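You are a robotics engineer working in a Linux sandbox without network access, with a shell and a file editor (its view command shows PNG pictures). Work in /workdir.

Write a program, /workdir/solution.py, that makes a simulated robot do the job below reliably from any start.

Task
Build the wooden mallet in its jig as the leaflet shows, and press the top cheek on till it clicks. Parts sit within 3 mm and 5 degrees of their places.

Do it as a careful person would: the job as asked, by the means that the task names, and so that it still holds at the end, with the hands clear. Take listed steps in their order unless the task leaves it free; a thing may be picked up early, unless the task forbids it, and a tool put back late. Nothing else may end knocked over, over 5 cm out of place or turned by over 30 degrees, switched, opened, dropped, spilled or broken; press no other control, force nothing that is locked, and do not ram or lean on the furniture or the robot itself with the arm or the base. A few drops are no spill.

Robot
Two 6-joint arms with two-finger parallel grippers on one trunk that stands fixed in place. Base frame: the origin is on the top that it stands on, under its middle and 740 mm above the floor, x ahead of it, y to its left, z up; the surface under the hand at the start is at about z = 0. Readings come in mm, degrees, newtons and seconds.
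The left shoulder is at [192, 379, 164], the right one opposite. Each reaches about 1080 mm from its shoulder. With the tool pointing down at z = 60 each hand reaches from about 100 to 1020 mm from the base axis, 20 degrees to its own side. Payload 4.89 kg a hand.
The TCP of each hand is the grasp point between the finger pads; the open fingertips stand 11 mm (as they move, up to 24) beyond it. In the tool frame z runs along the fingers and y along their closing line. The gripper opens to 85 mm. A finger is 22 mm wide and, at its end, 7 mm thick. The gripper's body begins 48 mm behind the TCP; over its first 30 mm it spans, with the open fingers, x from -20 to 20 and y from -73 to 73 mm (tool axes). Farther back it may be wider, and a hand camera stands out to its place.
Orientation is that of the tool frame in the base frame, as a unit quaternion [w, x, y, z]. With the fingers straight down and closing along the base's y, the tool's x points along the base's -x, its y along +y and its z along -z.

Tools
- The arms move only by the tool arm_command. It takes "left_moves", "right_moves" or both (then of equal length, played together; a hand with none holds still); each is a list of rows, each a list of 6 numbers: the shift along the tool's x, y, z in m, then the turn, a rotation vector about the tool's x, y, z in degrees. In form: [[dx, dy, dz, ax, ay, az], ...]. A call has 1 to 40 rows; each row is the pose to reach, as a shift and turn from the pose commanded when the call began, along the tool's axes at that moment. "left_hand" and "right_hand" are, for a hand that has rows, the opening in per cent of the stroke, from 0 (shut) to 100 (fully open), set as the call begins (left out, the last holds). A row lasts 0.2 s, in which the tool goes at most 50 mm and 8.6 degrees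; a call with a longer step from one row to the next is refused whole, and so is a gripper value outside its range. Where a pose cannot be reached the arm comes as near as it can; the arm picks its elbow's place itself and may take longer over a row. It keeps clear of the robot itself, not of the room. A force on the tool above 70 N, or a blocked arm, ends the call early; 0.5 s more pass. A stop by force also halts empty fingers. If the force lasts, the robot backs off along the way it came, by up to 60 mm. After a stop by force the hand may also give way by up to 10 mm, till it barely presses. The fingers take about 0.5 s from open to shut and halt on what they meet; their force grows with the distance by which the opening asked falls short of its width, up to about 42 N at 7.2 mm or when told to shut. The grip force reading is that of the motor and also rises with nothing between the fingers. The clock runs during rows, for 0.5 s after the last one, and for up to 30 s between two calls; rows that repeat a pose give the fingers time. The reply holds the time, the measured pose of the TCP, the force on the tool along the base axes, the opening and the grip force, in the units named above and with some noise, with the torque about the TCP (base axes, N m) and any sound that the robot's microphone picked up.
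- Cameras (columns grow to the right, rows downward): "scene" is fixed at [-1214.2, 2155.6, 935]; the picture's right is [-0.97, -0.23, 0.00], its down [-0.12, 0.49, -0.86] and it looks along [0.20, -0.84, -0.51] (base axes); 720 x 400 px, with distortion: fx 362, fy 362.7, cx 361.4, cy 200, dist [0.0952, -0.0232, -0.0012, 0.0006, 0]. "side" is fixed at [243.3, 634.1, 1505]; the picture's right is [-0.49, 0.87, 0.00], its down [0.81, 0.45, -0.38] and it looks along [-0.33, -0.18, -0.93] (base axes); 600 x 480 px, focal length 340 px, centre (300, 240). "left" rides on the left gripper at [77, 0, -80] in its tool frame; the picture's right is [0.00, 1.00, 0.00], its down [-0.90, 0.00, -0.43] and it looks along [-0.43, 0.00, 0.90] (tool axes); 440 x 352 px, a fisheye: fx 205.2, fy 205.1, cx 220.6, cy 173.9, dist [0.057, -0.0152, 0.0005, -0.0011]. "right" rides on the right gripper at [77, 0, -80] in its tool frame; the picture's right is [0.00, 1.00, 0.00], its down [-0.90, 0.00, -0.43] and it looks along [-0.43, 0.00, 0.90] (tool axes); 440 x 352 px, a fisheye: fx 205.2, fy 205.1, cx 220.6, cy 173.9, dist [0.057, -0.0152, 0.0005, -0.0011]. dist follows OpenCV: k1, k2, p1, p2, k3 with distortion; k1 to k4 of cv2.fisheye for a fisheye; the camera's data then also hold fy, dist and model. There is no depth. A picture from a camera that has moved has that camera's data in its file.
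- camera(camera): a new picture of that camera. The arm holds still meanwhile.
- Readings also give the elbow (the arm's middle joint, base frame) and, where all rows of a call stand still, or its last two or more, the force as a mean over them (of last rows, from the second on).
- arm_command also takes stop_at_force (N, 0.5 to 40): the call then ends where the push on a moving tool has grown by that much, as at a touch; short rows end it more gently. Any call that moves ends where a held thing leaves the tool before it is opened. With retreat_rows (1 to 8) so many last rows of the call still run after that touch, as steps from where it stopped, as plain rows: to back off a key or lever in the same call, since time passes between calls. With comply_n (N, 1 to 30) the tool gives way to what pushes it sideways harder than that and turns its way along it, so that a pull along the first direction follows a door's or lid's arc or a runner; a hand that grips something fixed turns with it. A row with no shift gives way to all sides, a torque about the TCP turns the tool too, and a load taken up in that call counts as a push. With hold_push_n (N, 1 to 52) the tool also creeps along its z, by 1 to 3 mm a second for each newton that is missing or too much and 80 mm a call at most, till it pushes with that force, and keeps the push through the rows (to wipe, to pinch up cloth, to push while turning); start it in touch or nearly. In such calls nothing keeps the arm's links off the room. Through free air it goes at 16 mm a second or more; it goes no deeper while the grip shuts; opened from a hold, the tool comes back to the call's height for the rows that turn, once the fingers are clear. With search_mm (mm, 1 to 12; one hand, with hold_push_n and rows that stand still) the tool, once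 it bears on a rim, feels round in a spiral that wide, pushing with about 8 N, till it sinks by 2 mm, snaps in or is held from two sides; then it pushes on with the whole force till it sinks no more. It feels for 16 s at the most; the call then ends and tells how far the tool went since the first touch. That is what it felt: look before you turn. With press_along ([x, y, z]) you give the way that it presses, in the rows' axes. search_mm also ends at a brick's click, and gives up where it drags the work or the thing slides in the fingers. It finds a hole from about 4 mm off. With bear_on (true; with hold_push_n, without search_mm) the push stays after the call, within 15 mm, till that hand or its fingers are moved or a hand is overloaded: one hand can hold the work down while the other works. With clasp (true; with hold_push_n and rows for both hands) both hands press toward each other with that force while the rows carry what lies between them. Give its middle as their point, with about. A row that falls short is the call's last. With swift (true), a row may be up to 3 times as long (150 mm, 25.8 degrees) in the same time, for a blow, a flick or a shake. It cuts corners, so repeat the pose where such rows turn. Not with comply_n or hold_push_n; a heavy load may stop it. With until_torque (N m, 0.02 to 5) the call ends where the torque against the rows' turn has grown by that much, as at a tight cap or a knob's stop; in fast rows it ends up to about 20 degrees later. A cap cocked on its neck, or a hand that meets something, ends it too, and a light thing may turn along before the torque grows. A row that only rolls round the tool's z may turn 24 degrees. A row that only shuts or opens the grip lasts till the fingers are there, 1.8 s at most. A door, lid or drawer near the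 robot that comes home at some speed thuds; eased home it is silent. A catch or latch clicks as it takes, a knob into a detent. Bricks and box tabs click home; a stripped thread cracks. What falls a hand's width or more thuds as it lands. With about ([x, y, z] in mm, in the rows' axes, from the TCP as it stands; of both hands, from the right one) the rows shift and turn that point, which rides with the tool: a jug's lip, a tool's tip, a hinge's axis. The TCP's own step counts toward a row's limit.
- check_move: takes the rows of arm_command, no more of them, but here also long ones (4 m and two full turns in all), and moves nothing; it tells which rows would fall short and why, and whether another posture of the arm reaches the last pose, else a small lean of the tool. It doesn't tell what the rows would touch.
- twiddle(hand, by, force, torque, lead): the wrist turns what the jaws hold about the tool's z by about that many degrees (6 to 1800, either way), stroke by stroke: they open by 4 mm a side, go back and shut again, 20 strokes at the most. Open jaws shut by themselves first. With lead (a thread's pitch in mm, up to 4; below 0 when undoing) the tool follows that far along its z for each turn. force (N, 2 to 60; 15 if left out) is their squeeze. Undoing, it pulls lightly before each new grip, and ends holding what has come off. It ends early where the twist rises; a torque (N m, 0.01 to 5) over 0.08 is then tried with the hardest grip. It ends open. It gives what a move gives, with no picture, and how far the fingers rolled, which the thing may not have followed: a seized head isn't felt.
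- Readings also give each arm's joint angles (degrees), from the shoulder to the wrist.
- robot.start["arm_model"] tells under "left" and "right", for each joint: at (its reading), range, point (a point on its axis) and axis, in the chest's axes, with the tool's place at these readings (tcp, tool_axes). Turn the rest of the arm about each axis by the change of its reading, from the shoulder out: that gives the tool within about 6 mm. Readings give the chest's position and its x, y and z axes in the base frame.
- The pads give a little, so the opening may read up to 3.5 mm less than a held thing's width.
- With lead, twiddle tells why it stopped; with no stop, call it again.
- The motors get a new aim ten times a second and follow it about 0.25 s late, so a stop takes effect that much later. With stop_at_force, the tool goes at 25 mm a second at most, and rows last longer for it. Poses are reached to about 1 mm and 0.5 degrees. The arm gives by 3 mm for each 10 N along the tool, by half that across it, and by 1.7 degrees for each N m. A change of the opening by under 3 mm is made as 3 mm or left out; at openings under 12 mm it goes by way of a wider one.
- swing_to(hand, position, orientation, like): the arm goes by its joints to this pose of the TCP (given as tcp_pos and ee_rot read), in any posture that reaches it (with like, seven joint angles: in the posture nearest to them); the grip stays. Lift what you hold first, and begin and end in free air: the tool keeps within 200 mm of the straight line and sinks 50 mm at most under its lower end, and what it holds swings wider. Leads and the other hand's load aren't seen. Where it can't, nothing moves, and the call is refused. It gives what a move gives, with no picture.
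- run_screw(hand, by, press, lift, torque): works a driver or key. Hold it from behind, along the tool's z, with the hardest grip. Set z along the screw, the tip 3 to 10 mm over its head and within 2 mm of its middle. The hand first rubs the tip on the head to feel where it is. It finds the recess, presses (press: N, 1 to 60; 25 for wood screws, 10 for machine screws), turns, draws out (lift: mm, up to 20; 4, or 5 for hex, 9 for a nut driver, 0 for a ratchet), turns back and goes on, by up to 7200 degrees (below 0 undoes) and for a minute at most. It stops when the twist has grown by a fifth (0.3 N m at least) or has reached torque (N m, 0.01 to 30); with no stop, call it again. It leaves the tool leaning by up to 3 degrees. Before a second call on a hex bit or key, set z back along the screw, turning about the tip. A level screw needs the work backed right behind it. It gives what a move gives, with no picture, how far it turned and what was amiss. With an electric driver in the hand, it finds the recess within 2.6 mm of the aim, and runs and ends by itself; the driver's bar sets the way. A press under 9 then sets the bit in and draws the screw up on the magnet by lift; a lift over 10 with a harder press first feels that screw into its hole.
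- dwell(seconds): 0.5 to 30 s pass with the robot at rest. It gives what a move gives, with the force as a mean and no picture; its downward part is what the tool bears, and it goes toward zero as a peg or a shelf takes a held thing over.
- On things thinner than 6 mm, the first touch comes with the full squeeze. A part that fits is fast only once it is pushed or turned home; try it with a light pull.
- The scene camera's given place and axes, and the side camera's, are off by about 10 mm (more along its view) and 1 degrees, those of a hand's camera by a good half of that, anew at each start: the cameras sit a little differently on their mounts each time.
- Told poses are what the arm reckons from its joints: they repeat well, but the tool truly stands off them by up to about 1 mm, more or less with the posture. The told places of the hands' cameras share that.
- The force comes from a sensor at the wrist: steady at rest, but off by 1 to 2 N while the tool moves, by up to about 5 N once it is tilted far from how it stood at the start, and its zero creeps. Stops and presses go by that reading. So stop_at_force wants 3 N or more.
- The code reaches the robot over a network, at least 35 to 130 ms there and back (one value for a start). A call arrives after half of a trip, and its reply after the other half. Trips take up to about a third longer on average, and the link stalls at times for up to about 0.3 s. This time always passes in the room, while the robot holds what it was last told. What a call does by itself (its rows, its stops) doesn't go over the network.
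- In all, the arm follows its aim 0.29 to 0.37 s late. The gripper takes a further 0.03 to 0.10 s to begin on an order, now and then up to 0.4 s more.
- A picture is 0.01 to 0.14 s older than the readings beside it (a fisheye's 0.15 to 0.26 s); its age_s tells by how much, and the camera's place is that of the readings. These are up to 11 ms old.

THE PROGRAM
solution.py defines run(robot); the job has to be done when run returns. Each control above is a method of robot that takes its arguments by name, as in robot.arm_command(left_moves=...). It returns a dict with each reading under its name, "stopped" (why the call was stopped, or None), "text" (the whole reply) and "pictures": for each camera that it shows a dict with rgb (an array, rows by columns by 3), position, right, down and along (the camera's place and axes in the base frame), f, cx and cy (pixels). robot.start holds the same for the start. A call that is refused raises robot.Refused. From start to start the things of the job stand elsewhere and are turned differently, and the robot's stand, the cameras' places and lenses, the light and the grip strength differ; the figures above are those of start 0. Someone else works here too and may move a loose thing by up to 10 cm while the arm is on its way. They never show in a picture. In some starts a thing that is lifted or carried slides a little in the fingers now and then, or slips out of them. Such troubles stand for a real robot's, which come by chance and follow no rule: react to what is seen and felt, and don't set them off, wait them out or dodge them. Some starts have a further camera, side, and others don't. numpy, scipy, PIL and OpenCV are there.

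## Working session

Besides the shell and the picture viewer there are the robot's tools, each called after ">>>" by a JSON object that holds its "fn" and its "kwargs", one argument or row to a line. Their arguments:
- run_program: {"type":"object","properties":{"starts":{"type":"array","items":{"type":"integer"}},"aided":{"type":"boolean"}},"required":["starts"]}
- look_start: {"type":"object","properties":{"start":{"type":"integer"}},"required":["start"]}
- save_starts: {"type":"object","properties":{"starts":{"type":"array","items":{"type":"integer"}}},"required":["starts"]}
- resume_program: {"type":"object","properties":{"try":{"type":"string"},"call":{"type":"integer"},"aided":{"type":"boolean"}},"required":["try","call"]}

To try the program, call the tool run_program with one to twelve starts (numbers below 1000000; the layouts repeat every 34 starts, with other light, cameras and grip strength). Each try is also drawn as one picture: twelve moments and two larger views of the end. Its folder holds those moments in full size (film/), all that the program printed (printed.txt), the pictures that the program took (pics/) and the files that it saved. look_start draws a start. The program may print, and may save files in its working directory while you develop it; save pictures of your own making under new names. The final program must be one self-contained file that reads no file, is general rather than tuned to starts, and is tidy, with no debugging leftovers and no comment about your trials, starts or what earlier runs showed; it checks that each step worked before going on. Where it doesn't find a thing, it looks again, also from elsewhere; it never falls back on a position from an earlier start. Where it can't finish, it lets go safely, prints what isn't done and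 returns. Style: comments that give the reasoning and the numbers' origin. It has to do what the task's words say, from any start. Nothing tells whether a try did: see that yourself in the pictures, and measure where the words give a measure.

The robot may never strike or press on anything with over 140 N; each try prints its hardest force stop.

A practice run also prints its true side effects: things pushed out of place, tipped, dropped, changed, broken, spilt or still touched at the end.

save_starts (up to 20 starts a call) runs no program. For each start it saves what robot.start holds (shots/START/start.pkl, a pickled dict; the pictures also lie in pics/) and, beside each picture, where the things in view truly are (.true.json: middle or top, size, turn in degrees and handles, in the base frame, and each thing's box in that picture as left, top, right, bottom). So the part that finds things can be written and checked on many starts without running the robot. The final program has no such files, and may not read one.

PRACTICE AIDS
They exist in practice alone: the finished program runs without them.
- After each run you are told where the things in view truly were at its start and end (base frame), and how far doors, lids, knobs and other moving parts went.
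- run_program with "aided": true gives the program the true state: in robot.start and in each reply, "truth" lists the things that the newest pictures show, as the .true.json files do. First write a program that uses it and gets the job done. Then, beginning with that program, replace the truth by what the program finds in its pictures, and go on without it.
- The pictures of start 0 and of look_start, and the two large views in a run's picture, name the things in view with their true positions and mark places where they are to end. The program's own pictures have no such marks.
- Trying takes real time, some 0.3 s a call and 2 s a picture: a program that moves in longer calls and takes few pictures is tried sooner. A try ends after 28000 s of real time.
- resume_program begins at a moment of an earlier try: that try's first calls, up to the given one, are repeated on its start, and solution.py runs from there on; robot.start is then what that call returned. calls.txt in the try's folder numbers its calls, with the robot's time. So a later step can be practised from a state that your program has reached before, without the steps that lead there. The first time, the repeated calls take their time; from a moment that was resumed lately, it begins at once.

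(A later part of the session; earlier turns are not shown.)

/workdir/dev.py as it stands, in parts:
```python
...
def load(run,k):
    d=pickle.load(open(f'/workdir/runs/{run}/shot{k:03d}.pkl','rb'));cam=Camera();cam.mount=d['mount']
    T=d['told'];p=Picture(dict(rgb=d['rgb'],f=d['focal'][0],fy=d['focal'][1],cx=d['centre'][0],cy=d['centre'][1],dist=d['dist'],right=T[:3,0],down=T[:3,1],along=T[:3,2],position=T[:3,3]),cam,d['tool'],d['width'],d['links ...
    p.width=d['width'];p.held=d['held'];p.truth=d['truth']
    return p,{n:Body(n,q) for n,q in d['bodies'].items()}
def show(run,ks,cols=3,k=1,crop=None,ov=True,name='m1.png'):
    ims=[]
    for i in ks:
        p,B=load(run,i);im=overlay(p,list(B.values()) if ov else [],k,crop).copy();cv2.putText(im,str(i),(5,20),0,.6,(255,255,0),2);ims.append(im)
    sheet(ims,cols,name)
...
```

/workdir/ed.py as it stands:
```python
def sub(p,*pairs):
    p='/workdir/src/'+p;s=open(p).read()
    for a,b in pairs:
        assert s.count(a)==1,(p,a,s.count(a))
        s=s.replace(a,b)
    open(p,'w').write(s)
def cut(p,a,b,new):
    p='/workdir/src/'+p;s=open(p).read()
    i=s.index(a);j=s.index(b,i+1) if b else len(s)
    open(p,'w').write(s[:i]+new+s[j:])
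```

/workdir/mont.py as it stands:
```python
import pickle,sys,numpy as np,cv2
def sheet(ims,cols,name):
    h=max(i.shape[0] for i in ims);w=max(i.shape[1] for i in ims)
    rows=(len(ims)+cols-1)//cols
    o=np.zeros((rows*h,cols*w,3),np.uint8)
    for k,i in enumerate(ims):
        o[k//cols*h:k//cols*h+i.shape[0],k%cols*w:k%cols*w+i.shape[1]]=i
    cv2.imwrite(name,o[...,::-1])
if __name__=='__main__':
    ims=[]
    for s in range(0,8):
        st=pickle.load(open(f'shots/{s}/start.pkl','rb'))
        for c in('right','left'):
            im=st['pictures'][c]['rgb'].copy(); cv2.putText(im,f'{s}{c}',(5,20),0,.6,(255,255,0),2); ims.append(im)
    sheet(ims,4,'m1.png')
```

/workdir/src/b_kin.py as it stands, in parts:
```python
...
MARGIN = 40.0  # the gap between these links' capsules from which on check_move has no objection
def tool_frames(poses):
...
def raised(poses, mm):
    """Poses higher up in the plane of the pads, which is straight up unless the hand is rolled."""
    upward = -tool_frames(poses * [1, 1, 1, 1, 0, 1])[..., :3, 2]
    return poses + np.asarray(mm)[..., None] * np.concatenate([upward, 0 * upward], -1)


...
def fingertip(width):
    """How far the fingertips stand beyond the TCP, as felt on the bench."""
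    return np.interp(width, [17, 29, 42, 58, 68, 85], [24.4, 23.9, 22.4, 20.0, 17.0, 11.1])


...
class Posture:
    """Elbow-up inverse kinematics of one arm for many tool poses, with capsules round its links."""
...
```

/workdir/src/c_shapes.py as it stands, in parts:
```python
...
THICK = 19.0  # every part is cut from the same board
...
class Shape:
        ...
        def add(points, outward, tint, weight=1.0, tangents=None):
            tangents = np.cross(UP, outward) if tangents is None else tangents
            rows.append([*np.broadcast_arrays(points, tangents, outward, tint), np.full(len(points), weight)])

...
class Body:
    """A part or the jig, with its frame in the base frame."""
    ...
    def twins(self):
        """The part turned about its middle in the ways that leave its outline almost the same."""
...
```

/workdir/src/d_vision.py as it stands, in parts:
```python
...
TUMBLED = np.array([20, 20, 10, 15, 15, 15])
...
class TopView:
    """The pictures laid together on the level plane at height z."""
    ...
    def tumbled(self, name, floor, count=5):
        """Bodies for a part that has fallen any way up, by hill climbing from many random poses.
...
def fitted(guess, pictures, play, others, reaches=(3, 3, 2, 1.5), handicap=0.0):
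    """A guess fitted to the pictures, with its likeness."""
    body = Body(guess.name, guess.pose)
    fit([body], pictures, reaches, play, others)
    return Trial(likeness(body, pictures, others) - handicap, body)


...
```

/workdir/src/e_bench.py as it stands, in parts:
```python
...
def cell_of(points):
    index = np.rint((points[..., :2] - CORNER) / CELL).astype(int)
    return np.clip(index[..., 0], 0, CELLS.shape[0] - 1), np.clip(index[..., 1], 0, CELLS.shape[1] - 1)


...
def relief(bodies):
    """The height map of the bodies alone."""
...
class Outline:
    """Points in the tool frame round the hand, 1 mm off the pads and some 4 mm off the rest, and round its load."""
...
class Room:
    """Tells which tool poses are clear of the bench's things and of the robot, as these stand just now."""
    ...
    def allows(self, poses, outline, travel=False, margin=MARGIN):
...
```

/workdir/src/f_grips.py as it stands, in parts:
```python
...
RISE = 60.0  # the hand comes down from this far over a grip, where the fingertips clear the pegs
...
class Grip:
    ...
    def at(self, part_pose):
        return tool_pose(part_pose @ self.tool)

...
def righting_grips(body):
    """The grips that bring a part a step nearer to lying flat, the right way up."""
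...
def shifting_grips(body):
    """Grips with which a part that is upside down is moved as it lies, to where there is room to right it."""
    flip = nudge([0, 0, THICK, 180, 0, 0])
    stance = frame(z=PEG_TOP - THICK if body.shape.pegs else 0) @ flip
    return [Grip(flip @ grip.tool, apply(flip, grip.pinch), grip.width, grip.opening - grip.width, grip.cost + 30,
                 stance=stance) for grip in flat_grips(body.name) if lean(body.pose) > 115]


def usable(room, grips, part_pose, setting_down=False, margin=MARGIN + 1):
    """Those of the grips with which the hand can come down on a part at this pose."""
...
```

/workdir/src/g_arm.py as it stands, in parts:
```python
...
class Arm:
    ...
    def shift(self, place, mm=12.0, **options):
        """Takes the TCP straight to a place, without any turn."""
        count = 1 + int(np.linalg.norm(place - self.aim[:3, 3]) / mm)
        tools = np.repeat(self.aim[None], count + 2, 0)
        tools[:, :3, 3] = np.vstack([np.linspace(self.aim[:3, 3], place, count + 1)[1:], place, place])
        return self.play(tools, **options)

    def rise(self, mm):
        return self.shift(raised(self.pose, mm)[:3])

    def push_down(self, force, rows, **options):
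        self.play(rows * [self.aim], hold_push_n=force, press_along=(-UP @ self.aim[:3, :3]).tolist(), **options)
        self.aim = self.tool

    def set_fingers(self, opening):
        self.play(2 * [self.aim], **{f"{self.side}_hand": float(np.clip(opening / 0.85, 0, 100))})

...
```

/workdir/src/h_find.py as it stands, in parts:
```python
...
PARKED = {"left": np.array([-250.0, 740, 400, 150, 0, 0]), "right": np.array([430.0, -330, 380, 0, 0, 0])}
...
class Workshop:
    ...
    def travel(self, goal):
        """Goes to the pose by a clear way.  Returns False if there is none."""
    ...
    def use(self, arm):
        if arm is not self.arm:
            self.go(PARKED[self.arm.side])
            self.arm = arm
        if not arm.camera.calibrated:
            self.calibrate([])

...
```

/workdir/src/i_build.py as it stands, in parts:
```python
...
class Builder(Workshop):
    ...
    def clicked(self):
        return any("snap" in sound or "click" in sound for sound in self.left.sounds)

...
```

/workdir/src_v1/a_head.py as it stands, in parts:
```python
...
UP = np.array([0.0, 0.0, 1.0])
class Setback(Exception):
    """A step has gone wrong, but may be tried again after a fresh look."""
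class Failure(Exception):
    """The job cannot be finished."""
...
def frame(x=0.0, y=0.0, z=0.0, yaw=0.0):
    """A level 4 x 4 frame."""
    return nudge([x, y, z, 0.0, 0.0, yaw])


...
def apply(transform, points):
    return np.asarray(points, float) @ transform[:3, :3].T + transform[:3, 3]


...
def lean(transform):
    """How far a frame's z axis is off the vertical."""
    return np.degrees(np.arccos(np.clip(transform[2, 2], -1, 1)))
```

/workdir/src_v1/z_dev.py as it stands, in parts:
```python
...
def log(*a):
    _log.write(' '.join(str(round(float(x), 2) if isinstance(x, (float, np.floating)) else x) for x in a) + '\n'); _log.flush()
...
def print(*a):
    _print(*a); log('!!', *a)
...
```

```bash
cd /workdir && cat src/i_build.py; cat src/z_dev.py src/zz_drop.py; cat lg.sh ed.py dev.py py
```

```text
# ---------------------------------------------------------------------------
# The job

# How far above its place a part first meets what it goes into: stops, pegs, or the gap between the blocks.
ENTRY = {"pegged cheek": 8.0, "far block": 30.0, "near block": 30.0, "handle": THICK, "top cheek": 11.0}
# The 3 mm and 5 degrees that the task allows, less the error of measuring.
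TOLERANCE = np.array([2.3, 2.3, 2.5, 3, 3, 3])
# How much further off a part may be and still be in: the handle can be slid along its slot, and the top
# cheek sticks on its pegs till it is pressed.
SLACK = {"handle": np.array([0, 30, 0, 0, 0, 0]), "top cheek": np.array([0, 0, 5, 2, 2, 0])}


class Builder(Workshop):
    """Carries out the leaflet's steps."""

    def __init__(self, robot):
        super().__init__(robot)
        self.mishaps = []  # the grips with which the present step has gone wrong
        self.regrips = 0
        self.taken_from = None  # where the held part lay

    def build(self):
        self.insist(self.survey)
        for name in STEPS:
            self.build_in(name)
        self.insist(self.press)
        self.insist(self.inspect)

    def insist(self, step):
        for _ in range(2):
            try:
                return step()
            except Setback as setback:
                print(f"{step.__name__}: {setback}")
                self.let_go()
        return step()

    def build_in(self, name):
        """Goes on till the part is seen in its place."""
        self.mishaps, self.regrips, unsure = [], 0, name not in self.bodies
        for _ in range(18):
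            try:
                if self.held:
                    self.put_aside()
                self.grip = None
                if unsure:
                    self.find_again(name)
                if self.is_in(name):
                    self.built.append(name)
                    return
                unsure = self.advance(self.bodies[name])
            except Setback as setback:
                print(f"{name}: {setback}")
                unsure = True
                if self.grip and (self.still_held() or not self.held):  # a slip is not the grip's fault
                    self.mishaps.append(self.grip)
                if not self.still_held():
                    self.let_go()
        raise Failure(f"the {name} would not go in")

    def misfit(self, name):
        """The nudge from a part's place to where it is."""
        body, head = self.bodies[name], self.bodies["jig"].pose.copy()
        if self.built:  # the head has 1.2 mm of play in the jig; halfway is near enough to both
            head[:2, 3] = (head[:2, 3] + self.bodies["pegged cheek"].place[:2]) / 2
        miss = min((difference(goal, body.pose) for goal in goals(name, head)), key=np.linalg.norm)
        log("  misfit", name, miss)  # DEV
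        return miss

    def is_in(self, name):
        if name == "top cheek" and self.clicked():
            return True
        return (abs(self.misfit(name)) < TOLERANCE + SLACK.get(name, 0)).all()

    def cost(self, grip):
        """Grips like one that has gone wrong cost more."""
        return grip.cost + sum(60 / (20 + np.linalg.norm(difference(grip.tool, other.tool))) for other in self.mishaps)

    def picks(self, arm, body):
        """The best grips with which a hand can take the part as it lies."""
        grips = [grip for grip in righting_grips(body) + shifting_grips(body) if abs(grip.at(body.pose)[5]) < 55]
        grips = usable(self.room(arm, without=body.name), grips, body.pose)
        return sorted(grips, key=lambda grip: self.cost(grip) + abs(grip.at(body.pose)[5]) / 8)[:10]

    def finals(self, name):
        """The grips with which the left hand can bring a part into its place, each with the index of its goal."""
        room, grips = self.room(self.left, without=name), [grip for grip in flat_grips(name) if grip.firm]
        return sorted(((grip, turn) for turn, goal in enumerate(goals(name, self.bodies["jig"].pose))
                       for grip in usable(room, grips, goal)), key=lambda final: self.cost(final[0]))

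    def advance(self, body):
        """Builds the part in, or else moves it to where it can be better gripped.  Returns whether it was moved."""
        direct = self.direct_grip(body)
        # After three mishaps the part is tried from another place, if there is one to be had.
        for arm in () if direct and len(self.mishaps) < 3 else (self.left, self.right):
            grip, spot = self.find_spot(arm, body, self.picks(arm, body))
            if grip:
                log(body.name, "relay", arm.side, tool_pose(grip.tool), grip.at(body.pose), grip.opening, spot[:3, 3], heading(spot))  # DEV
                self.use(arm)
                if not self.take(body, grip):
                    return False
                self.put_down(spot)
                self.mishaps = []
                return True
        if not direct:
            self.doubts += 1
            raise Setback("neither hand can get at it")
        self.use(self.left)
        if body.name == "top cheek":  # the last chance; a falling cheek may even have shifted it
            self.align_handle()
        grip, turn = direct
        self.grip = grip
        log(body.name, "direct", tool_pose(grip.tool), grip.opening)  # DEV
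        head = self.sight(body.name, grip.at(goals(body.name, self.bodies["jig"].pose)[turn]))
        if not self.take(body, grip):
            return False
        self.check_lift()
        self.seat(goals(body.name, head)[turn])
        return True

    def direct_grip(self, body):
        """The best of the final grips that can take the part as it lies, if it lies flat on the mat."""
        if lean(body.pose) > 1 or body.place[2] > 1:
            return None
        finals, room = self.finals(body.name), self.room(self.left, without=body.name)
        picks = usable(self.room(self.left), [grip for grip, _ in finals], body.pose)
        places = goals(body.name, self.bodies["jig"].pose)
        return next(((grip, turn) for grip, turn in [final for final in finals if final[0] in picks][:12]
                     if passable(room, body, grip, places[turn], ENTRY[body.name] + LIFT)), None)

    def find_spot(self, arm, body, picks):
        """One of the grips and a free spot on the mat for it, from which the left hand can go on."""
        room, left_room = self.room(arm, body.name), self.room(self.left, body.name)
        free, finals = widen(room.tight, 22) == 0, [grip for grip, _ in self.finals(body.name)[:16]]

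        def suits(pose):
            if not free[cell_of(apply(pose, body.shape.rim))].all():
                return False
            # Two grips must do for the next step, so that it still works if the part lands a little off.
            grips = finals if lean(pose) < 1 else righting_grips(Body(body.name, pose))
            return len(usable(left_room, grips, pose, margin=MARGIN + 10)) >= min(2, len(grips))

        spots = np.array(list(itertools.product(range(120, 560, 25), range(-200, 900, 25), range(-180, 180, 20))))
        effort = (np.linalg.norm(spots[:, :2] - body.centre[:2], axis=1)
                  + np.linalg.norm(spots[:, :2] - self.bodies["jig"].place[:2], axis=1) / 2
                  + abs(wrap(spots[:, 2] - heading(body.pose))) / 2)
        blocked = 0
        for x, y, yaw in spots[effort.argsort()] if picks else ():
            spot = frame(x, y, 0, yaw)
            for grip in usable(room, picks, spot, setting_down=True)[:3] if suits(spot) else ():
                if suits(spot @ grip.stance) and (grip.width != THICK or room.allows(grip.tipping(spot), WIDE_OPEN).all()):
                    if passable(room, body, grip, spot @ grip.stance, LIFT):
                        return grip, spot
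                    blocked += 1
            if blocked > 40:
                break
        return None, None

    def sight(self, name, pose):
        """The head's frame, measured in the very posture that will bring the part, so that the arm's errors cancel."""
        names = (["jig"] if name == "pegged cheek" else ["pegged cheek"] if "block" in name
                 else ["far block", "near block"])
        self.arm.set_fingers(85)
        jig = self.bodies["jig"]
        if name == "handle":  # from its own grip the blocks are too far off
            pictures = self.views(apply(jig.pose, [0, 0, BOARD_TOP + 2 * THICK]), 170)
        else:
            self.go(raised(pose, RISE + 10))
            pictures = [self.snap()]
        marks = [Body(mark, self.bodies[mark].pose) for mark in names]
        fit(marks, pictures, (3, 2, 1.5), LYING / 10, self.others(*names))
        for mark in marks:  # DEV
            log("  mark", mark.name, support(mark, pictures, self.others(mark.name)), mark.place, heading(mark.pose))  # DEV
        if len(marks) == 1:
            centre, yaw = marks[0].place, heading(marks[0].pose)
        else:
            line = marks[0].place - marks[1].place
            centre, yaw = (marks[0].place + marks[1].place) / 2, np.degrees(np.arctan2(line[1], line[0]))
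        return frame(*centre[:2], 0, heading(jig.pose) + wrap(yaw - heading(jig.pose), 180))

    def grasp(self, body, grip):
        """Shuts the fingers on the part.  Returns False if a last look at it calls for another plan."""
        arm, others, self.grip = self.arm, self.others(body.name), grip
        arm.set_fingers(85)
        self.go(raised(grip.at(body.pose), RISE))
        pictures, planned = [self.snap()], body.pose
        # A wide search can catch the wrong edges, so it has to beat the close one.
        play = LYING if lean(planned) < 1 else np.full(6, 1.5)
        seen = max(fitted(body, pictures, np.minimum(play, 1.5), others),
                   fitted(body, pictures, play, others, (8, 5, 3, 2, 1.5), handicap=0.03))
        log("  over", seen.score, difference(planned, seen.body.pose))  # DEV
        if seen.score < SURE - 0.05:
            raise Setback("it is not where it was")
        body.pose = seen.body.pose
        if abs(difference(planned, body.pose)).max() > 3:
            return False
        pose = grip.at(body.pose)
        arm.set_fingers(grip.opening)
        arm.follow([raised(pose, 35)])
        if not arm.shift(pose[:3], stop_at_force=8) and arm.pose[2] > pose[2] + 2:
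            raise Setback("the fingers met something on their way down")
        arm.set_fingers(0)
        log("  gripped", arm.width - grip.width, arm.force, arm.pose - pose)  # DEV
        if not grip.width - 4.5 < arm.width < grip.width + 6:
            raise Setback(f"the fingers shut to {arm.width:.0f} mm")
        self.held, self.in_hand, self.taken_from = body, np.linalg.inv(arm.tool) @ body.pose, body.pose
        return True

    def take(self, body, grip):
        """Picks the part up.  Returns False if a last look at it calls for another plan."""
        if not self.grasp(body, grip):
            return False
        arm, others, picture = self.arm, self.others(body.name), self.snap()
        across = np.abs(np.rint(grip.tool[:3, 1]))
        fit([body], [picture], (4, 3, 2, 1.5), np.r_[0.03 + 2 * across, 0.01 + 2 * np.abs(np.rint(body.pose[2, :3]))], others)
        self.in_hand = np.linalg.inv(arm.tool) @ body.pose
        log("  fresh", support(body, [picture], others), true_body(self, body))  # DEV
        if not arm.rise(LIFT) or not self.still_held():
            raise Setback("it did not come up")
        return True

    def check_lift(self):
        """Puts a part back that has slid in the fingers, as little of it is left between the pads then."""
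        in_hand = self.in_hand
        # If it slides every time, it only sags under its own weight, and that is allowed for.
        if (not self.measure_hold() or self.in_hand is not in_hand) and self.regrips < 2:
            self.arm.shift(self.arm.pose[:3] - (LIFT + 2) * UP, 5, stop_at_force=5)
            self.let_go()
            self.grip, self.regrips = None, self.regrips + 1
            raise Setback("it has slid in the fingers, and is put back")

    def align_handle(self):
        """Slides the handle along its slot, without lifting it, till it is seen within 1.4 mm of its place."""
        for _ in range(4):
            self.find_again("handle")
            if not self.is_in("handle"):
                self.built.remove("handle")
                self.build_in("handle")
            handle, miss = self.bodies["handle"], self.misfit("handle")[1]
            if abs(miss) < 1.4:
                return
            grips = self.picks(self.left, handle)
            if grips and self.grasp(handle, grips[0]):
                self.arm.shift(self.arm.aim[:3, 3] - miss * handle.pose[:3, 1], 3, stop_at_force=15)
                self.let_go()

    def still_held(self):
        return bool(self.held) and self.arm.width > self.grip.width - 5

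    def measure_hold(self):
        """Checks that the part is still in the fingers, and enters it if it has slid.  Returns whether it was seen."""
        if not self.still_held():
            raise Setback("it slipped out of the fingers")
        picture, body = self.snap(), self.held
        seen = slid(body, self.grip.pinch, picture, self.others(body.name))
        change = difference(body.pose, seen.body.pose)
        # Smaller changes are the measurement's own scatter, which is worst for the handle.
        scatter = [2, 4, 4.5, 2, 2, 2] if body.name == "handle" else [2, 3, 3, 2, 2, 2]
        if seen.score > SURE and (abs(change) > scatter).any():
            body.pose, self.in_hand = seen.body.pose, np.linalg.inv(self.arm.tool) @ seen.body.pose
        log("  hold", seen.score, change, "SLID" * bool(body.pose is seen.body.pose), true_body(self, body))  # DEV
        return seen.score > SURE + 0.05

    def carrying(self, part_pose):
        """The tool pose that brings the held part to this pose."""
        return tool_pose(part_pose @ np.linalg.inv(self.in_hand))

    def seat(self, goal):
        """Lowers the held part into its place, and lets go of it there."""
        arm, body = self.arm, self.held
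        entry = ENTRY[body.name]
        seated = 5.5 if body.name == "top cheek" else 2.5  # halfway down its pegs, the pressing does the rest
        # The handle is tightest at its waist; the other parts are aimed by their middle.
        key = np.array([0, 84, 0] if body.name == "handle" else [0, 0, 0])

        def shortfall():
            return (arm.tool @ self.in_hand)[2, 3] - goal[2, 3]

        for _ in range(3):
            self.go(raised(self.carrying(goal), entry + LIFT))
            for _ in range(2):
                # If fresh grips do not help either, the light is at fault, and touch has to do.
                if not self.measure_hold() and len(self.mishaps) < 2:
                    raise Setback("it cannot be made out in the fingers")
                arm.follow([raised(self.carrying(goal), entry + 4)], 10, stop_at_force=8)
            miss = apply(goal, key) - apply(arm.tool @ self.in_hand, key)
            home = arm.pose[:3] + miss * [1, 1, 0] - shortfall() * UP
            arm.shift(home + (entry + 1) * UP, stop_at_force=8)
            arm.shift(home - 5 * UP, 4, stop_at_force=12)
            log("  down", arm.pose[:3] - home, (arm.pose - self.carrying(goal))[3:])  # DEV
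            if shortfall() > seated and self.still_held():  # it rests on a rim, so the hand feels round for the way in
                arm.push_down(12, 2, search_mm=3.5)
                log("  searched", arm.pose[:3] - home, arm.force)  # DEV
                arm.shift(np.r_[arm.pose[:2], home[2] - 5], 4, stop_at_force=12)
                log("  down", arm.pose[:3] - home)  # DEV
            if shortfall() > seated or not self.still_held():
                self.measure_hold()  # or it hangs lower in the fingers than was thought
            if shortfall() < seated + 1 or body.name == "top cheek" and self.clicked():
                self.let_go()
                body.pose = goal
                return
            arm.rise(entry + 8 - shortfall())
        raise Setback("it does not go in")

    def let_go(self):
        """Opens just enough to clear the part, and rises."""
        arm = self.arm
        if self.held:
            self.held.pose = arm.tool @ self.in_hand
            self.held = None
            arm.set_fingers(self.grip.opening)
        elif arm.width < 60:
            arm.set_fingers(arm.width + 10)
        arm.rise(RISE)

    def lower_to(self, part_pose):
        """Brings the held part to this pose, and feels for what it comes to rest on."""
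        self.go(raised(self.carrying(part_pose), LIFT))
        self.measure_hold()
        self.arm.follow([raised(self.carrying(part_pose), LIFT / 2)], 10, stop_at_force=6)
        self.arm.shift(raised(self.carrying(part_pose), -8)[:3], 5, stop_at_force=6)

    def put_down(self, spot):
        """Sets the held part down on the mat.  One that is held by its faces is then tipped over."""
        arm, body, grip = self.arm, self.held, self.grip
        self.lower_to(spot @ grip.stance)
        if grip.width == THICK and self.still_held():
            arm.set_fingers(85)
            self.held, body.pose = None, spot
            arm.follow(grip.tipping(spot), 12, stop_at_force=10)
            arm.rise(RISE)
        else:
            self.let_go()
            body.pose = spot @ grip.stance

    def put_aside(self):
        """Sets the held part down where it can be taken afresh, or else where it came from."""
        grip, spot = self.find_spot(self.arm, self.held, [self.grip])
        if grip:
            self.put_down(spot)
        else:
            self.lower_to(self.taken_from)
            self.let_go()

    def press(self):
        """Presses the top cheek with the shut fingertips till it clicks: in its middle, then over the pegs."""
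        arm, cheek = self.arm, self.bodies["top cheek"]
        arm.set_fingers(0)
        room, outline = self.room(arm, "top cheek"), self.outline()
        for along in (0, 30, -30, 0):
            # As upright as the arm can come; when tilted, the fingertips press with a corner.
            poses = np.array([(0, 0, 0, yaw, tilt, 0) for tilt in range(0, 32, 4) for yaw in (0, 30, -30, 60, -60)], float)
            poses[:, :3] = apply(cheek.pose, [along, 0, THICK]) - [
                apply(tool_frames(pose), [-11 * (pose[4] > 0), 0, fingertip(0)]) for pose in poses]
            poses = poses[room.allows(poses, outline, margin=MARGIN + 3)
                          & room.allows(raised(poses, RISE), outline, margin=MARGIN + 3)]
            pose = next((pose for pose in poses[:6] if self.travel(raised(pose, 30))), None)
            if pose is None:
                continue
            arm.shift(pose[:3] - 4 * UP, 5, stop_at_force=5)
            log("touch", pose[3:], arm.pose - pose, arm.force)  # DEV
            for force in (30, 50):  # push fits take up to 45 N
                arm.push_down(force, 10)
                log("press", force, arm.pose - pose, arm.force)  # DEV
                if self.clicked():
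                    break
            arm.rise(RISE)
            if self.clicked():
                return
        raise Failure("the top cheek has not clicked")

    def clicked(self):
        return any("snap" in sound or "click" in sound for sound in self.left.sounds)

    def inspect(self):
        """A last look at the two parts that are still in plain view."""
        for name in ("handle", "top cheek"):
            self.find_again(name)
            if not (abs(self.misfit(name)) < TOLERANCE).all():
                raise Failure(f"the {name} is not in its place")

    def withdraw(self):
        """Sets down what the hand may still hold, and takes the hand clear."""
        if self.still_held():
            try:
                self.put_aside()
            except (Failure, Setback):
                self.arm.shift(self.arm.pose[:3] * [1, 1, 0], 5, stop_at_force=6)
        self.let_go()


def run(robot):
    builder = Builder(robot)
    try:
        builder.build()
        print("The mallet is built, and its top cheek has clicked.")
    except (Failure, Setback) as failure:
        missing = [name for name in STEPS if name not in builder.built]
        print(f"Not done: {failure}.  Parts not built in: {', '.join(missing) or 'none'}.")
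        builder.withdraw()


import pickle as _pk
np.set_printoptions(precision=2, suppress=True, linewidth=200)
_shots = [0]
_calls = [0]
_log = open('log.txt', 'w')
def log(*a):
    _log.write(' '.join(str(round(float(x), 2) if isinstance(x, (float, np.floating)) else x) for x in a) + '\n'); _log.flush()
_print = print
def print(*a):
    _print(*a); log('!!', *a)
_skip = ('done', 'ok')
_seen = set()
def _fresh(line):
    if 'hardest' not in line: return True
    new = line not in _seen; _seen.add(line); return new
def note(arm, reply):
    _calls[0] += 1
    text = reply.get('text', '')
    for line in text.splitlines():
        if not line.startswith(('left_', 'right_', 'chest', 't:', 'truth', 'left joints', 'right joints')) and 'changed by as much' not in line and not line.startswith(_skip) and _fresh(line) and reply is not arm.robot.start:
            log('    >', reply.get('t'), line[:260])
def dump(b, p):
    arm = b.arm
    d = dict(side=arm.side, rgb=p.rgb.astype(np.uint8), focal=p.focal, centre=p.centre, dist=p.distortion, told=p.told, tool=p.tool, width=arm.width, links=p.links,
             mount=arm.camera.mount.copy(), bodies={k: v.pose.copy() for k, v in b.bodies.items()}, held=b.held and b.held.name, truth=arm.truth, built=list(b.built))
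    _pk.dump(d, open(f'shot{_shots[0]:03d}.pkl', 'wb'))
    _log.write(f'[{_shots[0]}]'); _shots[0] += 1
def true_body(b, body):
    T = getattr(b.arm, 'truth', None)
    if not T: return ''
    T = T['things'] if isinstance(T, dict) else T
    c = apply(body.pose, {'pegged cheek': (0, 0, 24.5), 'far block': (-5.9, 0, 9.5), 'near block': (5.9, 0, 9.5)}.get(body.name, (0, 0, 9.5)))
    t = min(T, key=lambda t: np.linalg.norm(np.array(t['centre']) - c))
    return f"true {((np.array(t['centre']) - c) @ body.pose[:3, :3]).round(1)} tilt {t.get('tilt')}"


def _drop(self, name):
    """Lets the part fall in a random way."""
    rng = self.rng
    if name not in self.bodies: return
    body = self.bodies[name]
    self.find_again(name); body = self.bodies[name]
    picks = [g for g in self.picks(self.left, body) if abs(tool_pose(g.tool)[4]) < 30]
    if not picks or not self.take(body, picks[0]): return
    arm = self.arm; room = self.room()
    for _ in range(300):
        jig = self.bodies["jig"].place
        xy = jig[:2] + rng.normal(size=2) * [70, 110] + [0, -80] if rng.random() < ON_JIG else body.place[:2] + rng.normal(size=2) * 40
        pose = np.r_[xy, 130 + room.tight[cell_of(xy)] * 0.6, arm.pose[3] + rng.uniform(-60, 60), rng.uniform(0, 40), 0]
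        roll = rng.uniform(35, 75) * rng.choice([-1, 1])
        tools = [tool_frames(pose) @ nudge([0, 0, 0, roll * k / 12, 0, 0]) for k in range(13)]
        if not room.allows(pose, self.outline(), True, 90)[0]: continue
        if Posture("left", [tool_pose(t) for t in tools]).clearance(room.others, self.outline().load).min() < MARGIN: continue
        pts = np.vstack([apply(t, np.vstack([self.outline().points, box_points((-50, -50, -340), (50, 50, -160), 30)])) for t in tools[::3]])
        if (pts[:, 2] < room.roomy[cell_of(pts)]).any() or np.linalg.norm(pts[:, :2] - [60, 420], axis=1).min() < 180: continue
        if self.travel(pose): break
    else:
        return self.put_aside()
    arm.play(tools[1:] + tools[-1:])
    arm.set_fingers(85); body.pose = frame(*xy, 20, heading(body.pose)); self.held = None
    arm.play(tools[::-1])
    log("DROPPED", name, pose, roll)
ON_JIG = 0.6
_build_in = Builder.build_in
def build_in(self, name):
    if not hasattr(self, "rng"): self.rng = np.random.default_rng(int(self.left.robot.start["pictures"]["left"]["rgb"].sum()) + SEED)
    self.mishaps = []
    self.dropped = getattr(self, "dropped", [])
    first = name not in self.dropped; self.dropped.append(name)
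    for _ in range(first):
        try: _drop(self, name)
        except Setback as s:
            log("harness", s)
            if not self.still_held(): self.let_go()
    if not self.held: self.find_again(name)
    _build_in(self, name)
Builder.build_in = build_in
SEED = 1
#!/bin/bash
# lg.sh run [from] [to]
sed -E 's/ +/ /g; s/\[ /[/g; s/ \]/]/g; s/\.0*([] ])/\1/g' /workdir/runs/$1/log.txt | sed -n "${2:-1},${3:-999}p" | cut -c1-${W:-170}
def sub(p,*pairs):
    p='/workdir/src/'+p;s=open(p).read()
    for a,b in pairs:
        assert s.count(a)==1,(p,a,s.count(a))
        s=s.replace(a,b)
    open(p,'w').write(s)
def cut(p,a,b,new):
    p='/workdir/src/'+p;s=open(p).read()
    i=s.index(a);j=s.index(b,i+1) if b else len(s)
    open(p,'w').write(s[:i]+new+s[j:])
import pickle,glob,sys,time
exec(''.join(open(f'/workdir/src/{n}.py').read() for n in sorted(x[13:-3] for x in glob.glob('/workdir/src/[a-s]_*.py'))))
from mont import sheet
log=print
np.set_printoptions(precision=2,suppress=True,linewidth=150)
def mkpics(o,cams=None):
    cams=cams or {'left':Camera(),'right':Camera()}
    return [Picture(r['pic'],cams[r['side']],r['tool'],r['width'],[(a[0],b[0],c) for a,b,c in Posture(r['side'],tool_pose(r['tool'])).trunk]) for r in o],cams
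def overlay(pic,bodies,k=2,crop=None,reach=2):
    im=cv2.resize(pic.rgb.astype(np.uint8),None,fx=k,fy=k,interpolation=cv2.INTER_CUBIC)
    for b in bodies:
        m=Match(pic,b,bodies,reach,True)
        if not m.count:continue
        for u,f,o in zip(pic.project(apply(b.pose,m.points)),m.found,m.offset):
            cv2.circle(im,tuple(np.rint(((u+.5)*k-.5)*8).astype(int)),8,(0,255,255) if f and abs(o)<.8 else (255,0,255) if f else (255,0,0),-1,cv2.LINE_AA,3)
    return im if crop is None else im[crop[1]*k:crop[3]*k,crop[0]*k:crop[2]*k]
def load(run,k):
    d=pickle.load(open(f'/workdir/runs/{run}/shot{k:03d}.pkl','rb'));cam=Camera();cam.mount=d['mount']
    T=d['told'];p=Picture(dict(rgb=d['rgb'],f=d['focal'][0],fy=d['focal'][1],cx=d['centre'][0],cy=d['centre'][1],dist=d['dist'],right=T[:3,0],down=T[:3,1],along=T[:3,2],position=T[:3,3]),cam,d['tool'],d['width'],d['links'])
    p.width=d['width'];p.held=d['held'];p.truth=d['truth']
    return p,{n:Body(n,q) for n,q in d['bodies'].items()}
def show(run,ks,cols=3,k=1,crop=None,ov=True,name='m1.png'):
    ims=[]
    for i in ks:
        p,B=load(run,i);im=overlay(p,list(B.values()) if ov else [],k,crop).copy();cv2.putText(im,str(i),(5,20),0,.6,(255,255,0),2);ims.append(im)
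    sheet(ims,cols,name)
def crop(p,B,pt,k=3,r=70,ov=True):
    u=p.project(np.array(pt,float)).astype(int);x,y=np.clip(u[0]-r,0,440-2*r),np.clip(u[1]-r,0,352-2*r)
    return overlay(p,list(B.values()) if ov else [],k,(x,y,x+2*r,y+2*r))
#!/bin/bash
cd /workdir; PYTHONPATH=/workdir:$PYTHONPATH exec python3 "$@"
```

```bash
cd /workdir && ls runs/021_start84 | head -80; W=190 ./lg.sh 021_start84 | grep -n "near block\|DROPPED\|found" | head -40; cat runs/021_start84/printed.txt | head -30
```

```text
calls.txt
clutter.npy
film
film.png
log.txt
pics
printed.txt
shot000.pkl
shot001.pkl
shot002.pkl
shot003.pkl
shot004.pkl
shot005.pkl
shot006.pkl
shot007.pkl
shot008.pkl
shot009.pkl
shot010.pkl
shot011.pkl
shot012.pkl
shot013.pkl
shot014.pkl
shot015.pkl
shot016.pkl
shot017.pkl
shot018.pkl
shot019.pkl
shot020.pkl
shot021.pkl
shot022.pkl
shot023.pkl
shot024.pkl
shot025.pkl
shot026.pkl
shot027.pkl
shot028.pkl
shot029.pkl
shot030.pkl
shot031.pkl
shot032.pkl
shot033.pkl
shot034.pkl
shot035.pkl
shot036.pkl
shot037.pkl
shot038.pkl
shot039.pkl
shot040.pkl
shot041.pkl
shot042.pkl
shot043.pkl
shot044.pkl
shot045.pkl
shot046.pkl
shot047.pkl
shot048.pkl
shot049.pkl
shot050.pkl
shot051.pkl
shot052.pkl
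shot053.pkl
shot054.pkl
shot055.pkl
shot056.pkl
shot057.pkl
shot058.pkl
shot059.pkl
shot060.pkl
shot061.pkl
shot062.pkl
shot063.pkl
shot064.pkl
shot065.pkl
shot066.pkl
shot067.pkl
shot068.pkl
shot069.pkl
shot070.pkl
shot071.pkl
shot072.pkl
3: near block 0.93 [387.46 86.13 0] -6.2
9: found 0.87 [209.44 627.94 19] -99.97 180 true [-0 -0.4 -30.5] tilt 0
11: found 0.87 [209.42 628.01 19] -99.97 180 true [-0.1 -0.4 -30.5] tilt 0
21: found 0.92 [221.74 625.23 -0] -118.61 0 true [-0.3 -1 0.5] tilt 0
34: found 0.87 [272.63 464.74 12] 0.19 0 true [-0.6 0.3 0.5] tilt 0
37: found 0.94 [486.22 629.4 0] -117.39 0 true [-0.3 -0.1 0.5] tilt 0
45: found 0.9 [491.89 627.33 0] -112.43 0 true [-1.1 -0.6 0.5] tilt 0
58: found 0.86 [492.02 625.44 0] -111.27 0 true [-0.9 -0.5 0.5] tilt 0
71: found 0.9 [317.74 464.14 31] 0.39 0 true [0.2 0.9 0.5] tilt 0
74: found 0.96 [387.27 86.22 0] -6.41 0 true [-0.2 0.4 0.5] tilt 180
80:DROPPED near block [410.33 456.53 141.4 33.11 25.13 0] 41.83
83:[66][67][68] found 0.9 [443.1 421.92 34.09] -127.12 133.69 true [0.4 0.1 -0.7] tilt 47
84: misfit near block [215.69 -42.68 3.09 122.05 60.55 25.58]
85:!! near block: neither hand can get at it
87: found 0.9 [443.46 422 34.34] -127.38 133.69 true [0.1 -0.3 -0.7] tilt 47
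88: misfit near block [216.05 -42.61 3.35 122.16 60.37 25.66]
89:!! near block: neither hand can get at it
91: found 0.9 [443.13 422.12 33.99] -127.3 133.69 true [0.2 0.2 -0.7] tilt 47
92: misfit near block [215.72 -42.49 3 122.13 60.42 25.64]
93:!! near block: neither hand can get at it
95: found 0.9 [443.39 421.96 34.31] -127.47 133.69 true [0.2 -0.3 -0.7] tilt 47
96: misfit near block [215.98 -42.65 3.31 122.2 60.3 25.69]
97:!! near block: neither hand can get at it
99: found 0.91 [443.21 422.18 34.02] -127.28 133.69 true [0.1 0.1 -0.7] tilt 47
100: misfit near block [215.8 -42.43 3.02 122.12 60.44 25.63]
101:!! near block: neither hand can get at it
103: found 0.89 [443.22 422.04 34.11] -127.35 133.69 true [0.2 -0 -0.7] tilt 47
104: misfit near block [215.81 -42.57 3.12 122.14 60.39 25.65]
105:!! near block: neither hand can get at it
107: found 0.88 [443.38 422.1 34.21] -127.51 133.69 true [0.1 -0.1 -0.7] tilt 47
108: misfit near block [215.97 -42.5 3.21 122.21 60.27 25.71]
109:!! near block: neither hand can get at it
111: found 0.88 [443.18 422.09 34.05] -127.17 133.69 true [0.2 0.1 -0.7] tilt 47
112: misfit near block [215.77 -42.51 3.06 122.07 60.51 25.6]
113:!! near block: neither hand can get at it
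115: found 0.89 [443.43 421.91 34.37] -127.45 133.69 true [0.2 -0.4 -0.7] tilt 47
116: misfit near block [216.02 -42.7 3.38 122.19 60.32 25.69]
117:!! near block: neither hand can get at it
119: found 0.9 [443.13 422.16 33.96] -127.17 133.69 true [0.2 0.2 -0.7] tilt 47
120: misfit near block [215.72 -42.45 2.97 122.07 60.51 25.6]
far block: the arm did not get to its goal (stopped in row 5 (left hand): the held thing left the tool; the commanded pose is now the measured one)
near block: neither hand can get at it
near block: neither hand can get at it
near block: neither hand can get at it
near block: neither hand can get at it
near block: neither hand can get at it
near block: neither hand can get at it
near block: neither hand can get at it
near block: neither hand can get at it
near block: neither hand can get at it
near block: neither hand can get at it
near block: neither hand can get at it
near block: neither hand can get at it
near block: neither hand can get at it
near block: neither hand can get at it
near block: neither hand can get at it
near block: neither hand can get at it
near block: neither hand can get at it
near block: neither hand can get at it
Not done: the near block would not go in.  Parts not built in: near block, handle, top cheek.
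```

View /workdir/runs/021_start84/film.png

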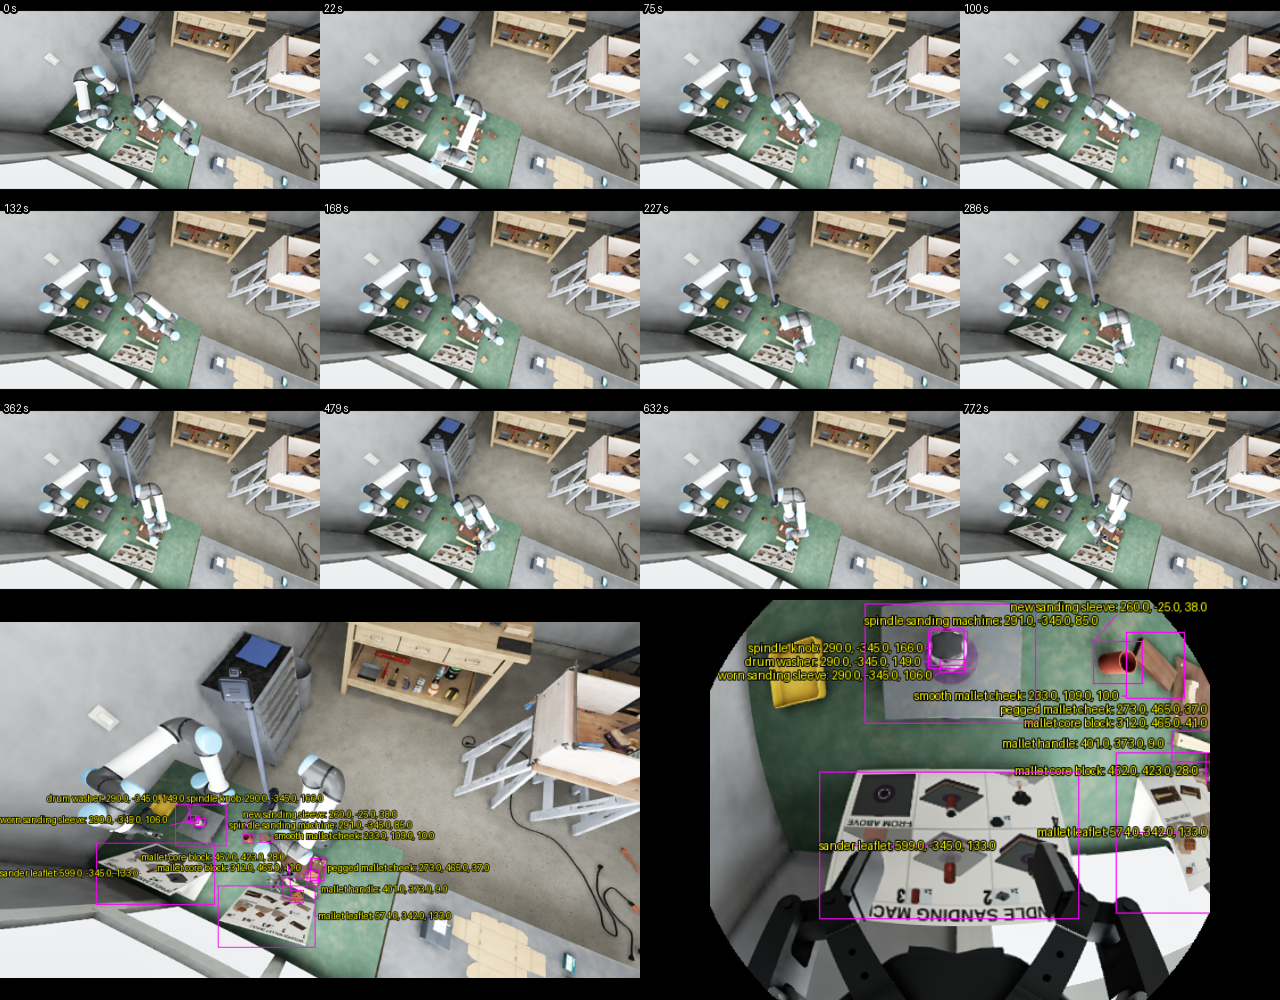

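```bash
cd /workdir && cat > /tmp/a.py <<'E'
from dev import *
show('021_start84',[64,65,66,67,68,69],3,1)
E
./py /tmp/a.py
```

```text
(no output)
```

View /workdir/m1.png

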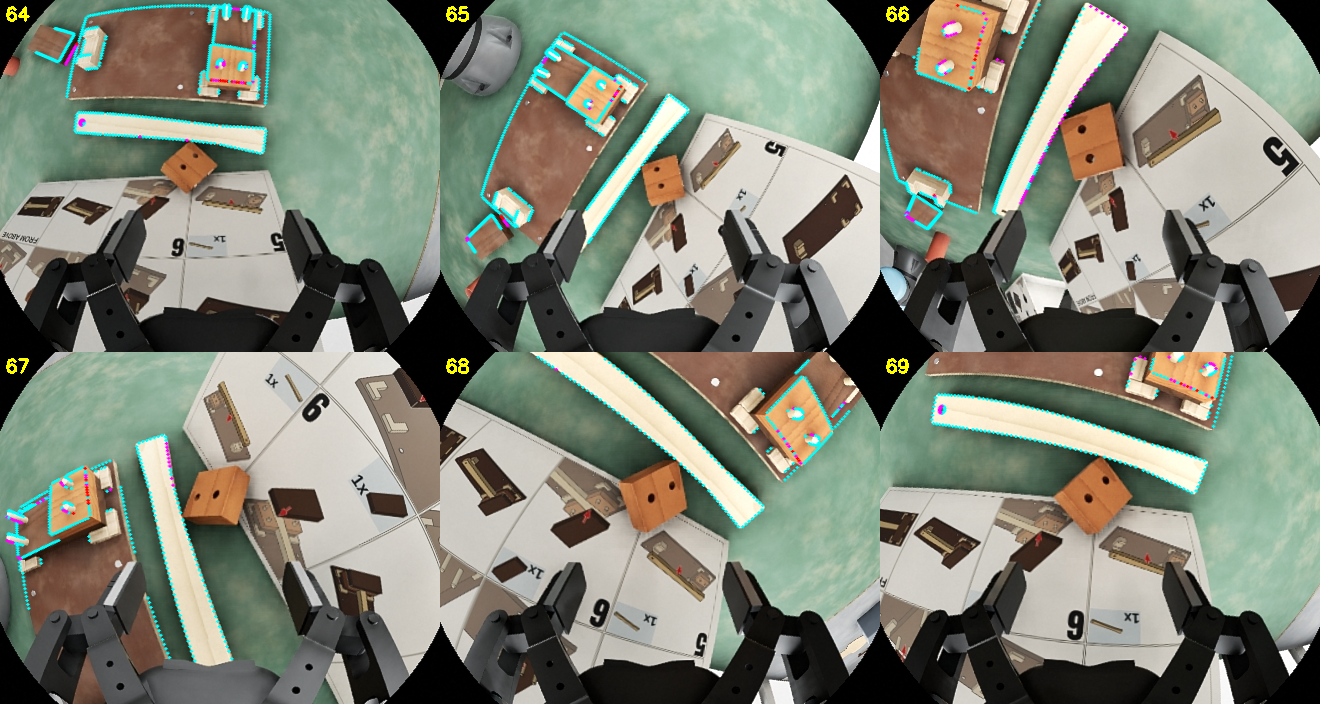

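```bash
cd /workdir && cat > /tmp/a.py <<'E'
from dev import *
run='021_start84'
p,B=load(run,71)
print(B.keys())
cl=np.load(f'runs/{run}/clutter.npy').astype(np.float32)
for y in (380,400,420,440,460):
    print(y,[int(cl[cell_of(np.array([x,y]))]) for x in range(420,700,12)])
import re
pose=None
for k in range(69,90):
    p,B=load(run,k)
    if 'near block' in B: pose=B['near block'].pose;print(k);break
if pose is None:
    p,B=load(run,69)
    g=Body('near block',frame(443,422,34,-127))
    pics=[load(run,k)[0] for k in (66,67,68)]
    floor=relief(list(B.values()))
    gs=TopView(pics,30,np.add.outer([450,423],[-130,130]),2).tumbled('near block',lambda q:floor[cell_of(q)])
    t=max(fitted(tw,pics,TUMBLED,list(B.values())) for g in gs for tw in g.twins())
    pose=t.body.pose;print(t.score,t.body.centre,lean(pose))
np.save('/tmp/pose84.npy',pose)
body=Body('near block',pose);B.pop('near block',None)
for side,o in (('left','right'),('right','left')):
  for nm,c in (('map',cl),('none',0*cl)):
    room=Room(side,c,list(B.values()),Posture(o,PARKED[o]).links)
    grips=righting_grips(body)+shifting_grips(body)
    g2=[g for g in grips if abs(g.at(pose)[5])<55]
    u=usable(room,g2,pose)
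    low=[g for g in g2 if room.allows(g.at(pose),Outline(g.opening,g.width))[0]]
    print(side,nm,len(grips),len(g2),len(low),len(u))
    for g in u[:6]:print('   ',g.at(pose),g.width,g.opening)
E
./py /tmp/a.py
```

```text
dict_keys(['jig', 'top cheek', 'handle', 'pegged cheek', 'far block'])
380 [0, 0, 0, 0, 0, 30, 48, 72, 96, 120, 138, 162, 180, 210, 222, 246, 264, 264, 186, 186, 78, 0, 0, 0]
400 [0, 0, 0, 0, 12, 36, 54, 78, 102, 126, 144, 168, 186, 210, 234, 252, 270, 270, 168, 168, 48, 0, 0, 0]
420 [0, 0, 0, 0, 12, 36, 60, 84, 102, 126, 150, 174, 192, 216, 240, 258, 270, 156, 150, 150, 18, 0, 0, 0]
440 [0, 0, 0, 0, 24, 48, 66, 90, 114, 132, 156, 180, 198, 222, 240, 264, 270, 126, 126, 48, 0, 0, 0, 0]
460 [0, 0, 0, 0, 30, 54, 72, 96, 114, 138, 156, 180, 204, 228, 246, 270, 270, 108, 54, 18, 0, 0, 0, 0]
0.9032749014691723 [452.13 422.57  27.88] 133.3168818937644
left map 936 936 0 0
left none 936 936 205 193
    [471.43 407.93  53.58  52.87  -0.04  43.32] 19.0 43.0
    [471.43 407.93  53.58  52.87  -0.04  43.32] 19.0 33.0
    [471.43 407.93  53.58  52.87  -0.04  43.32] 19.0 27.0
    [468.75 404.98  53.19  52.87 -15.04  43.32] 19.0 43.0
    [468.75 404.98  53.19  52.87 -15.04  43.32] 19.0 33.0
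    [468.75 404.98  53.19  52.87 -15.04  43.32] 19.0 27.0
right map 936 936 0 0
right none 936 936 42 39
    [468.75 404.98  53.19  52.87 -15.04  43.32] 19.0 43.0
    [468.75 404.98  53.19  52.87 -15.04  43.32] 19.0 33.0
    [468.75 404.98  53.19  52.87 -15.04  43.32] 19.0 27.0
    [465.68 402.67  52.08  52.87 -30.04  43.32] 19.0 43.0
    [465.68 402.67  52.08  52.87 -30.04  43.32] 19.0 33.0
    [465.68 402.67  52.08  52.87 -30.04  43.32] 19.0 27.0
```

```bash
cd /workdir && cat > /tmp/e.py <<'E'
from ed import *
sub('i_build.py',
('''            self.doubts += 1
            raise Setback("neither hand can get at it")
''','''            self.doubts += 1
            self.drag(body)
            return True
'''),
)
cut('i_build.py','    def press(self):','    def clicked(self):','''    def touch(self, body, point, onward=np.zeros(3)):
        """Sets the shut fingertips on a point of a part, with room to go onward.  Returns False if they cannot."""
        arm = self.arm
        arm.set_fingers(0)
        room, outline = self.room(arm, body.name), self.outline()
        # As upright as the arm can come; when tilted, the fingertips press with a corner.
        tilts = (*range(0, 32, 4), *range(-8, -56, -8))
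        poses = np.array([(0, 0, 0, yaw, tilt, 0) for tilt in tilts for yaw in (0, 30, -30, 60, -60)], float)
        poses[:, :3] = point - [apply(tool_frames(pose), [-11 * np.sign(pose[4]), 0, fingertip(0)]) for pose in poses]
        for ends in (0 * UP, RISE * UP, onward, onward + RISE * UP):
            poses = poses[room.allows(poses + [*ends, 0, 0, 0], outline, margin=MARGIN + 3)]
        pose = next((pose for pose in poses[:6] if self.travel(raised(pose, 30))), None)
        if pose is not None:
            arm.shift(pose[:3] - 4 * UP, 5, stop_at_force=5)
            log("touch", pose[3:], arm.pose - pose, arm.force)  # DEV
        return pose is not None

    def drag(self, body):
        """Draws a part that no grip fits 40 mm towards more room; the pads hold better on wood than the mat does."""
        self.use(self.left)
        space = cv2.distanceTransform(np.uint8(self.room(without=body.name).tight == 0), cv2.DIST_L2, 3)
        rim = apply(body.pose, body.shape.rim)
        way = max(40 * body.shape.ring, key=lambda way: sum(space[cell_of(rim + k * way)].mean() for k in (0.5, 1)))
        log("drag", way)  # DEV
        if not self.touch(body, body.centre + THICK / 2 * UP, way):
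            raise Setback("neither hand can get at it")
        self.arm.push_down(6, 4)
        log("drag from", self.arm.pose, self.arm.force)  # DEV
        self.arm.shift(self.arm.aim[:3, 3] + way, 5, stop_at_force=15)
        log("drag to", self.arm.pose, self.arm.force)  # DEV
        self.arm.rise(RISE)
        body.pose = frame(*way) @ body.pose

    def press(self):
        """Presses the top cheek with the shut fingertips till it clicks: in its middle, then over the pegs."""
        cheek = self.bodies["top cheek"]
        for along in (0, 30, -30, 0):
            if not self.touch(cheek, apply(cheek.pose, [along, 0, THICK])):
                continue
            for force in (30, 50):  # push fits take up to 45 N
                self.arm.push_down(force, 10)
                log("press", force, self.arm.pose, self.arm.force)  # DEV
                if self.clicked():
                    break
            self.arm.rise(RISE)
            if self.clicked():
                return
        raise Failure("the top cheek has not clicked")

''')
E
./py /tmp/e.py
sed -n 1,3p runs/021_start84/calls.txt; W=120 ./lg.sh 021_start84 76 86; grep -n "camera" runs/021_start84/calls.txt | sed -n 60,72p; ./py -c "
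import numpy as np;print(np.load('/tmp/pose84.npy').round(4).tolist())"
```

```text
1 1.5 s arm_command
2 2.8 s arm_command
3 6.1 s arm_command
 gripped 0.1 [0.4 0.1 1.3] [-0.18 0.43 0.03 0.06 -0.05 -0.14]
[60] fresh 0.97 true [-0.2 0.8 0.5] tilt 180
 way [395 86 50 -6 15 -0] [410 457 141 33 25 0] [410 457 141 33 25 0]
 > 401.9 heard: thud
DROPPED near block [410.33 456.53 141.4 33.11 25.13 0] 41.83
[61][62] again 0.22 2
[63][64][65] wide 0.84 [452.06 422.3 27.53] 133.69
[66][67][68] found 0.9 [443.1 421.92 34.09] -127.12 133.69 true [0.4 0.1 -0.7] tilt 47
 misfit near block [215.69 -42.68 3.09 122.05 60.55 25.58]
!! near block: neither hand can get at it
[69][70] again 0.9 2
183:183 385.6 s camera
188:188 392.1 s camera
196:196 409.8 s camera
198:198 413.2 s camera
200:200 416.8 s camera
202:202 420.3 s camera
204:204 423.8 s camera
206:206 450.7 s camera
208:208 454.9 s camera
211:211 462.4 s camera
215:215 473.6 s camera
217:217 479.1 s camera
222:222 493.7 s camera
[[0.604, 0.5465, 0.58, 443.052], [0.797, -0.4146, -0.4392, 422.0399], [0.0005, 0.7276, -0.686, 34.3944], [0.0, 0.0, 0.0, 1.0]]
```

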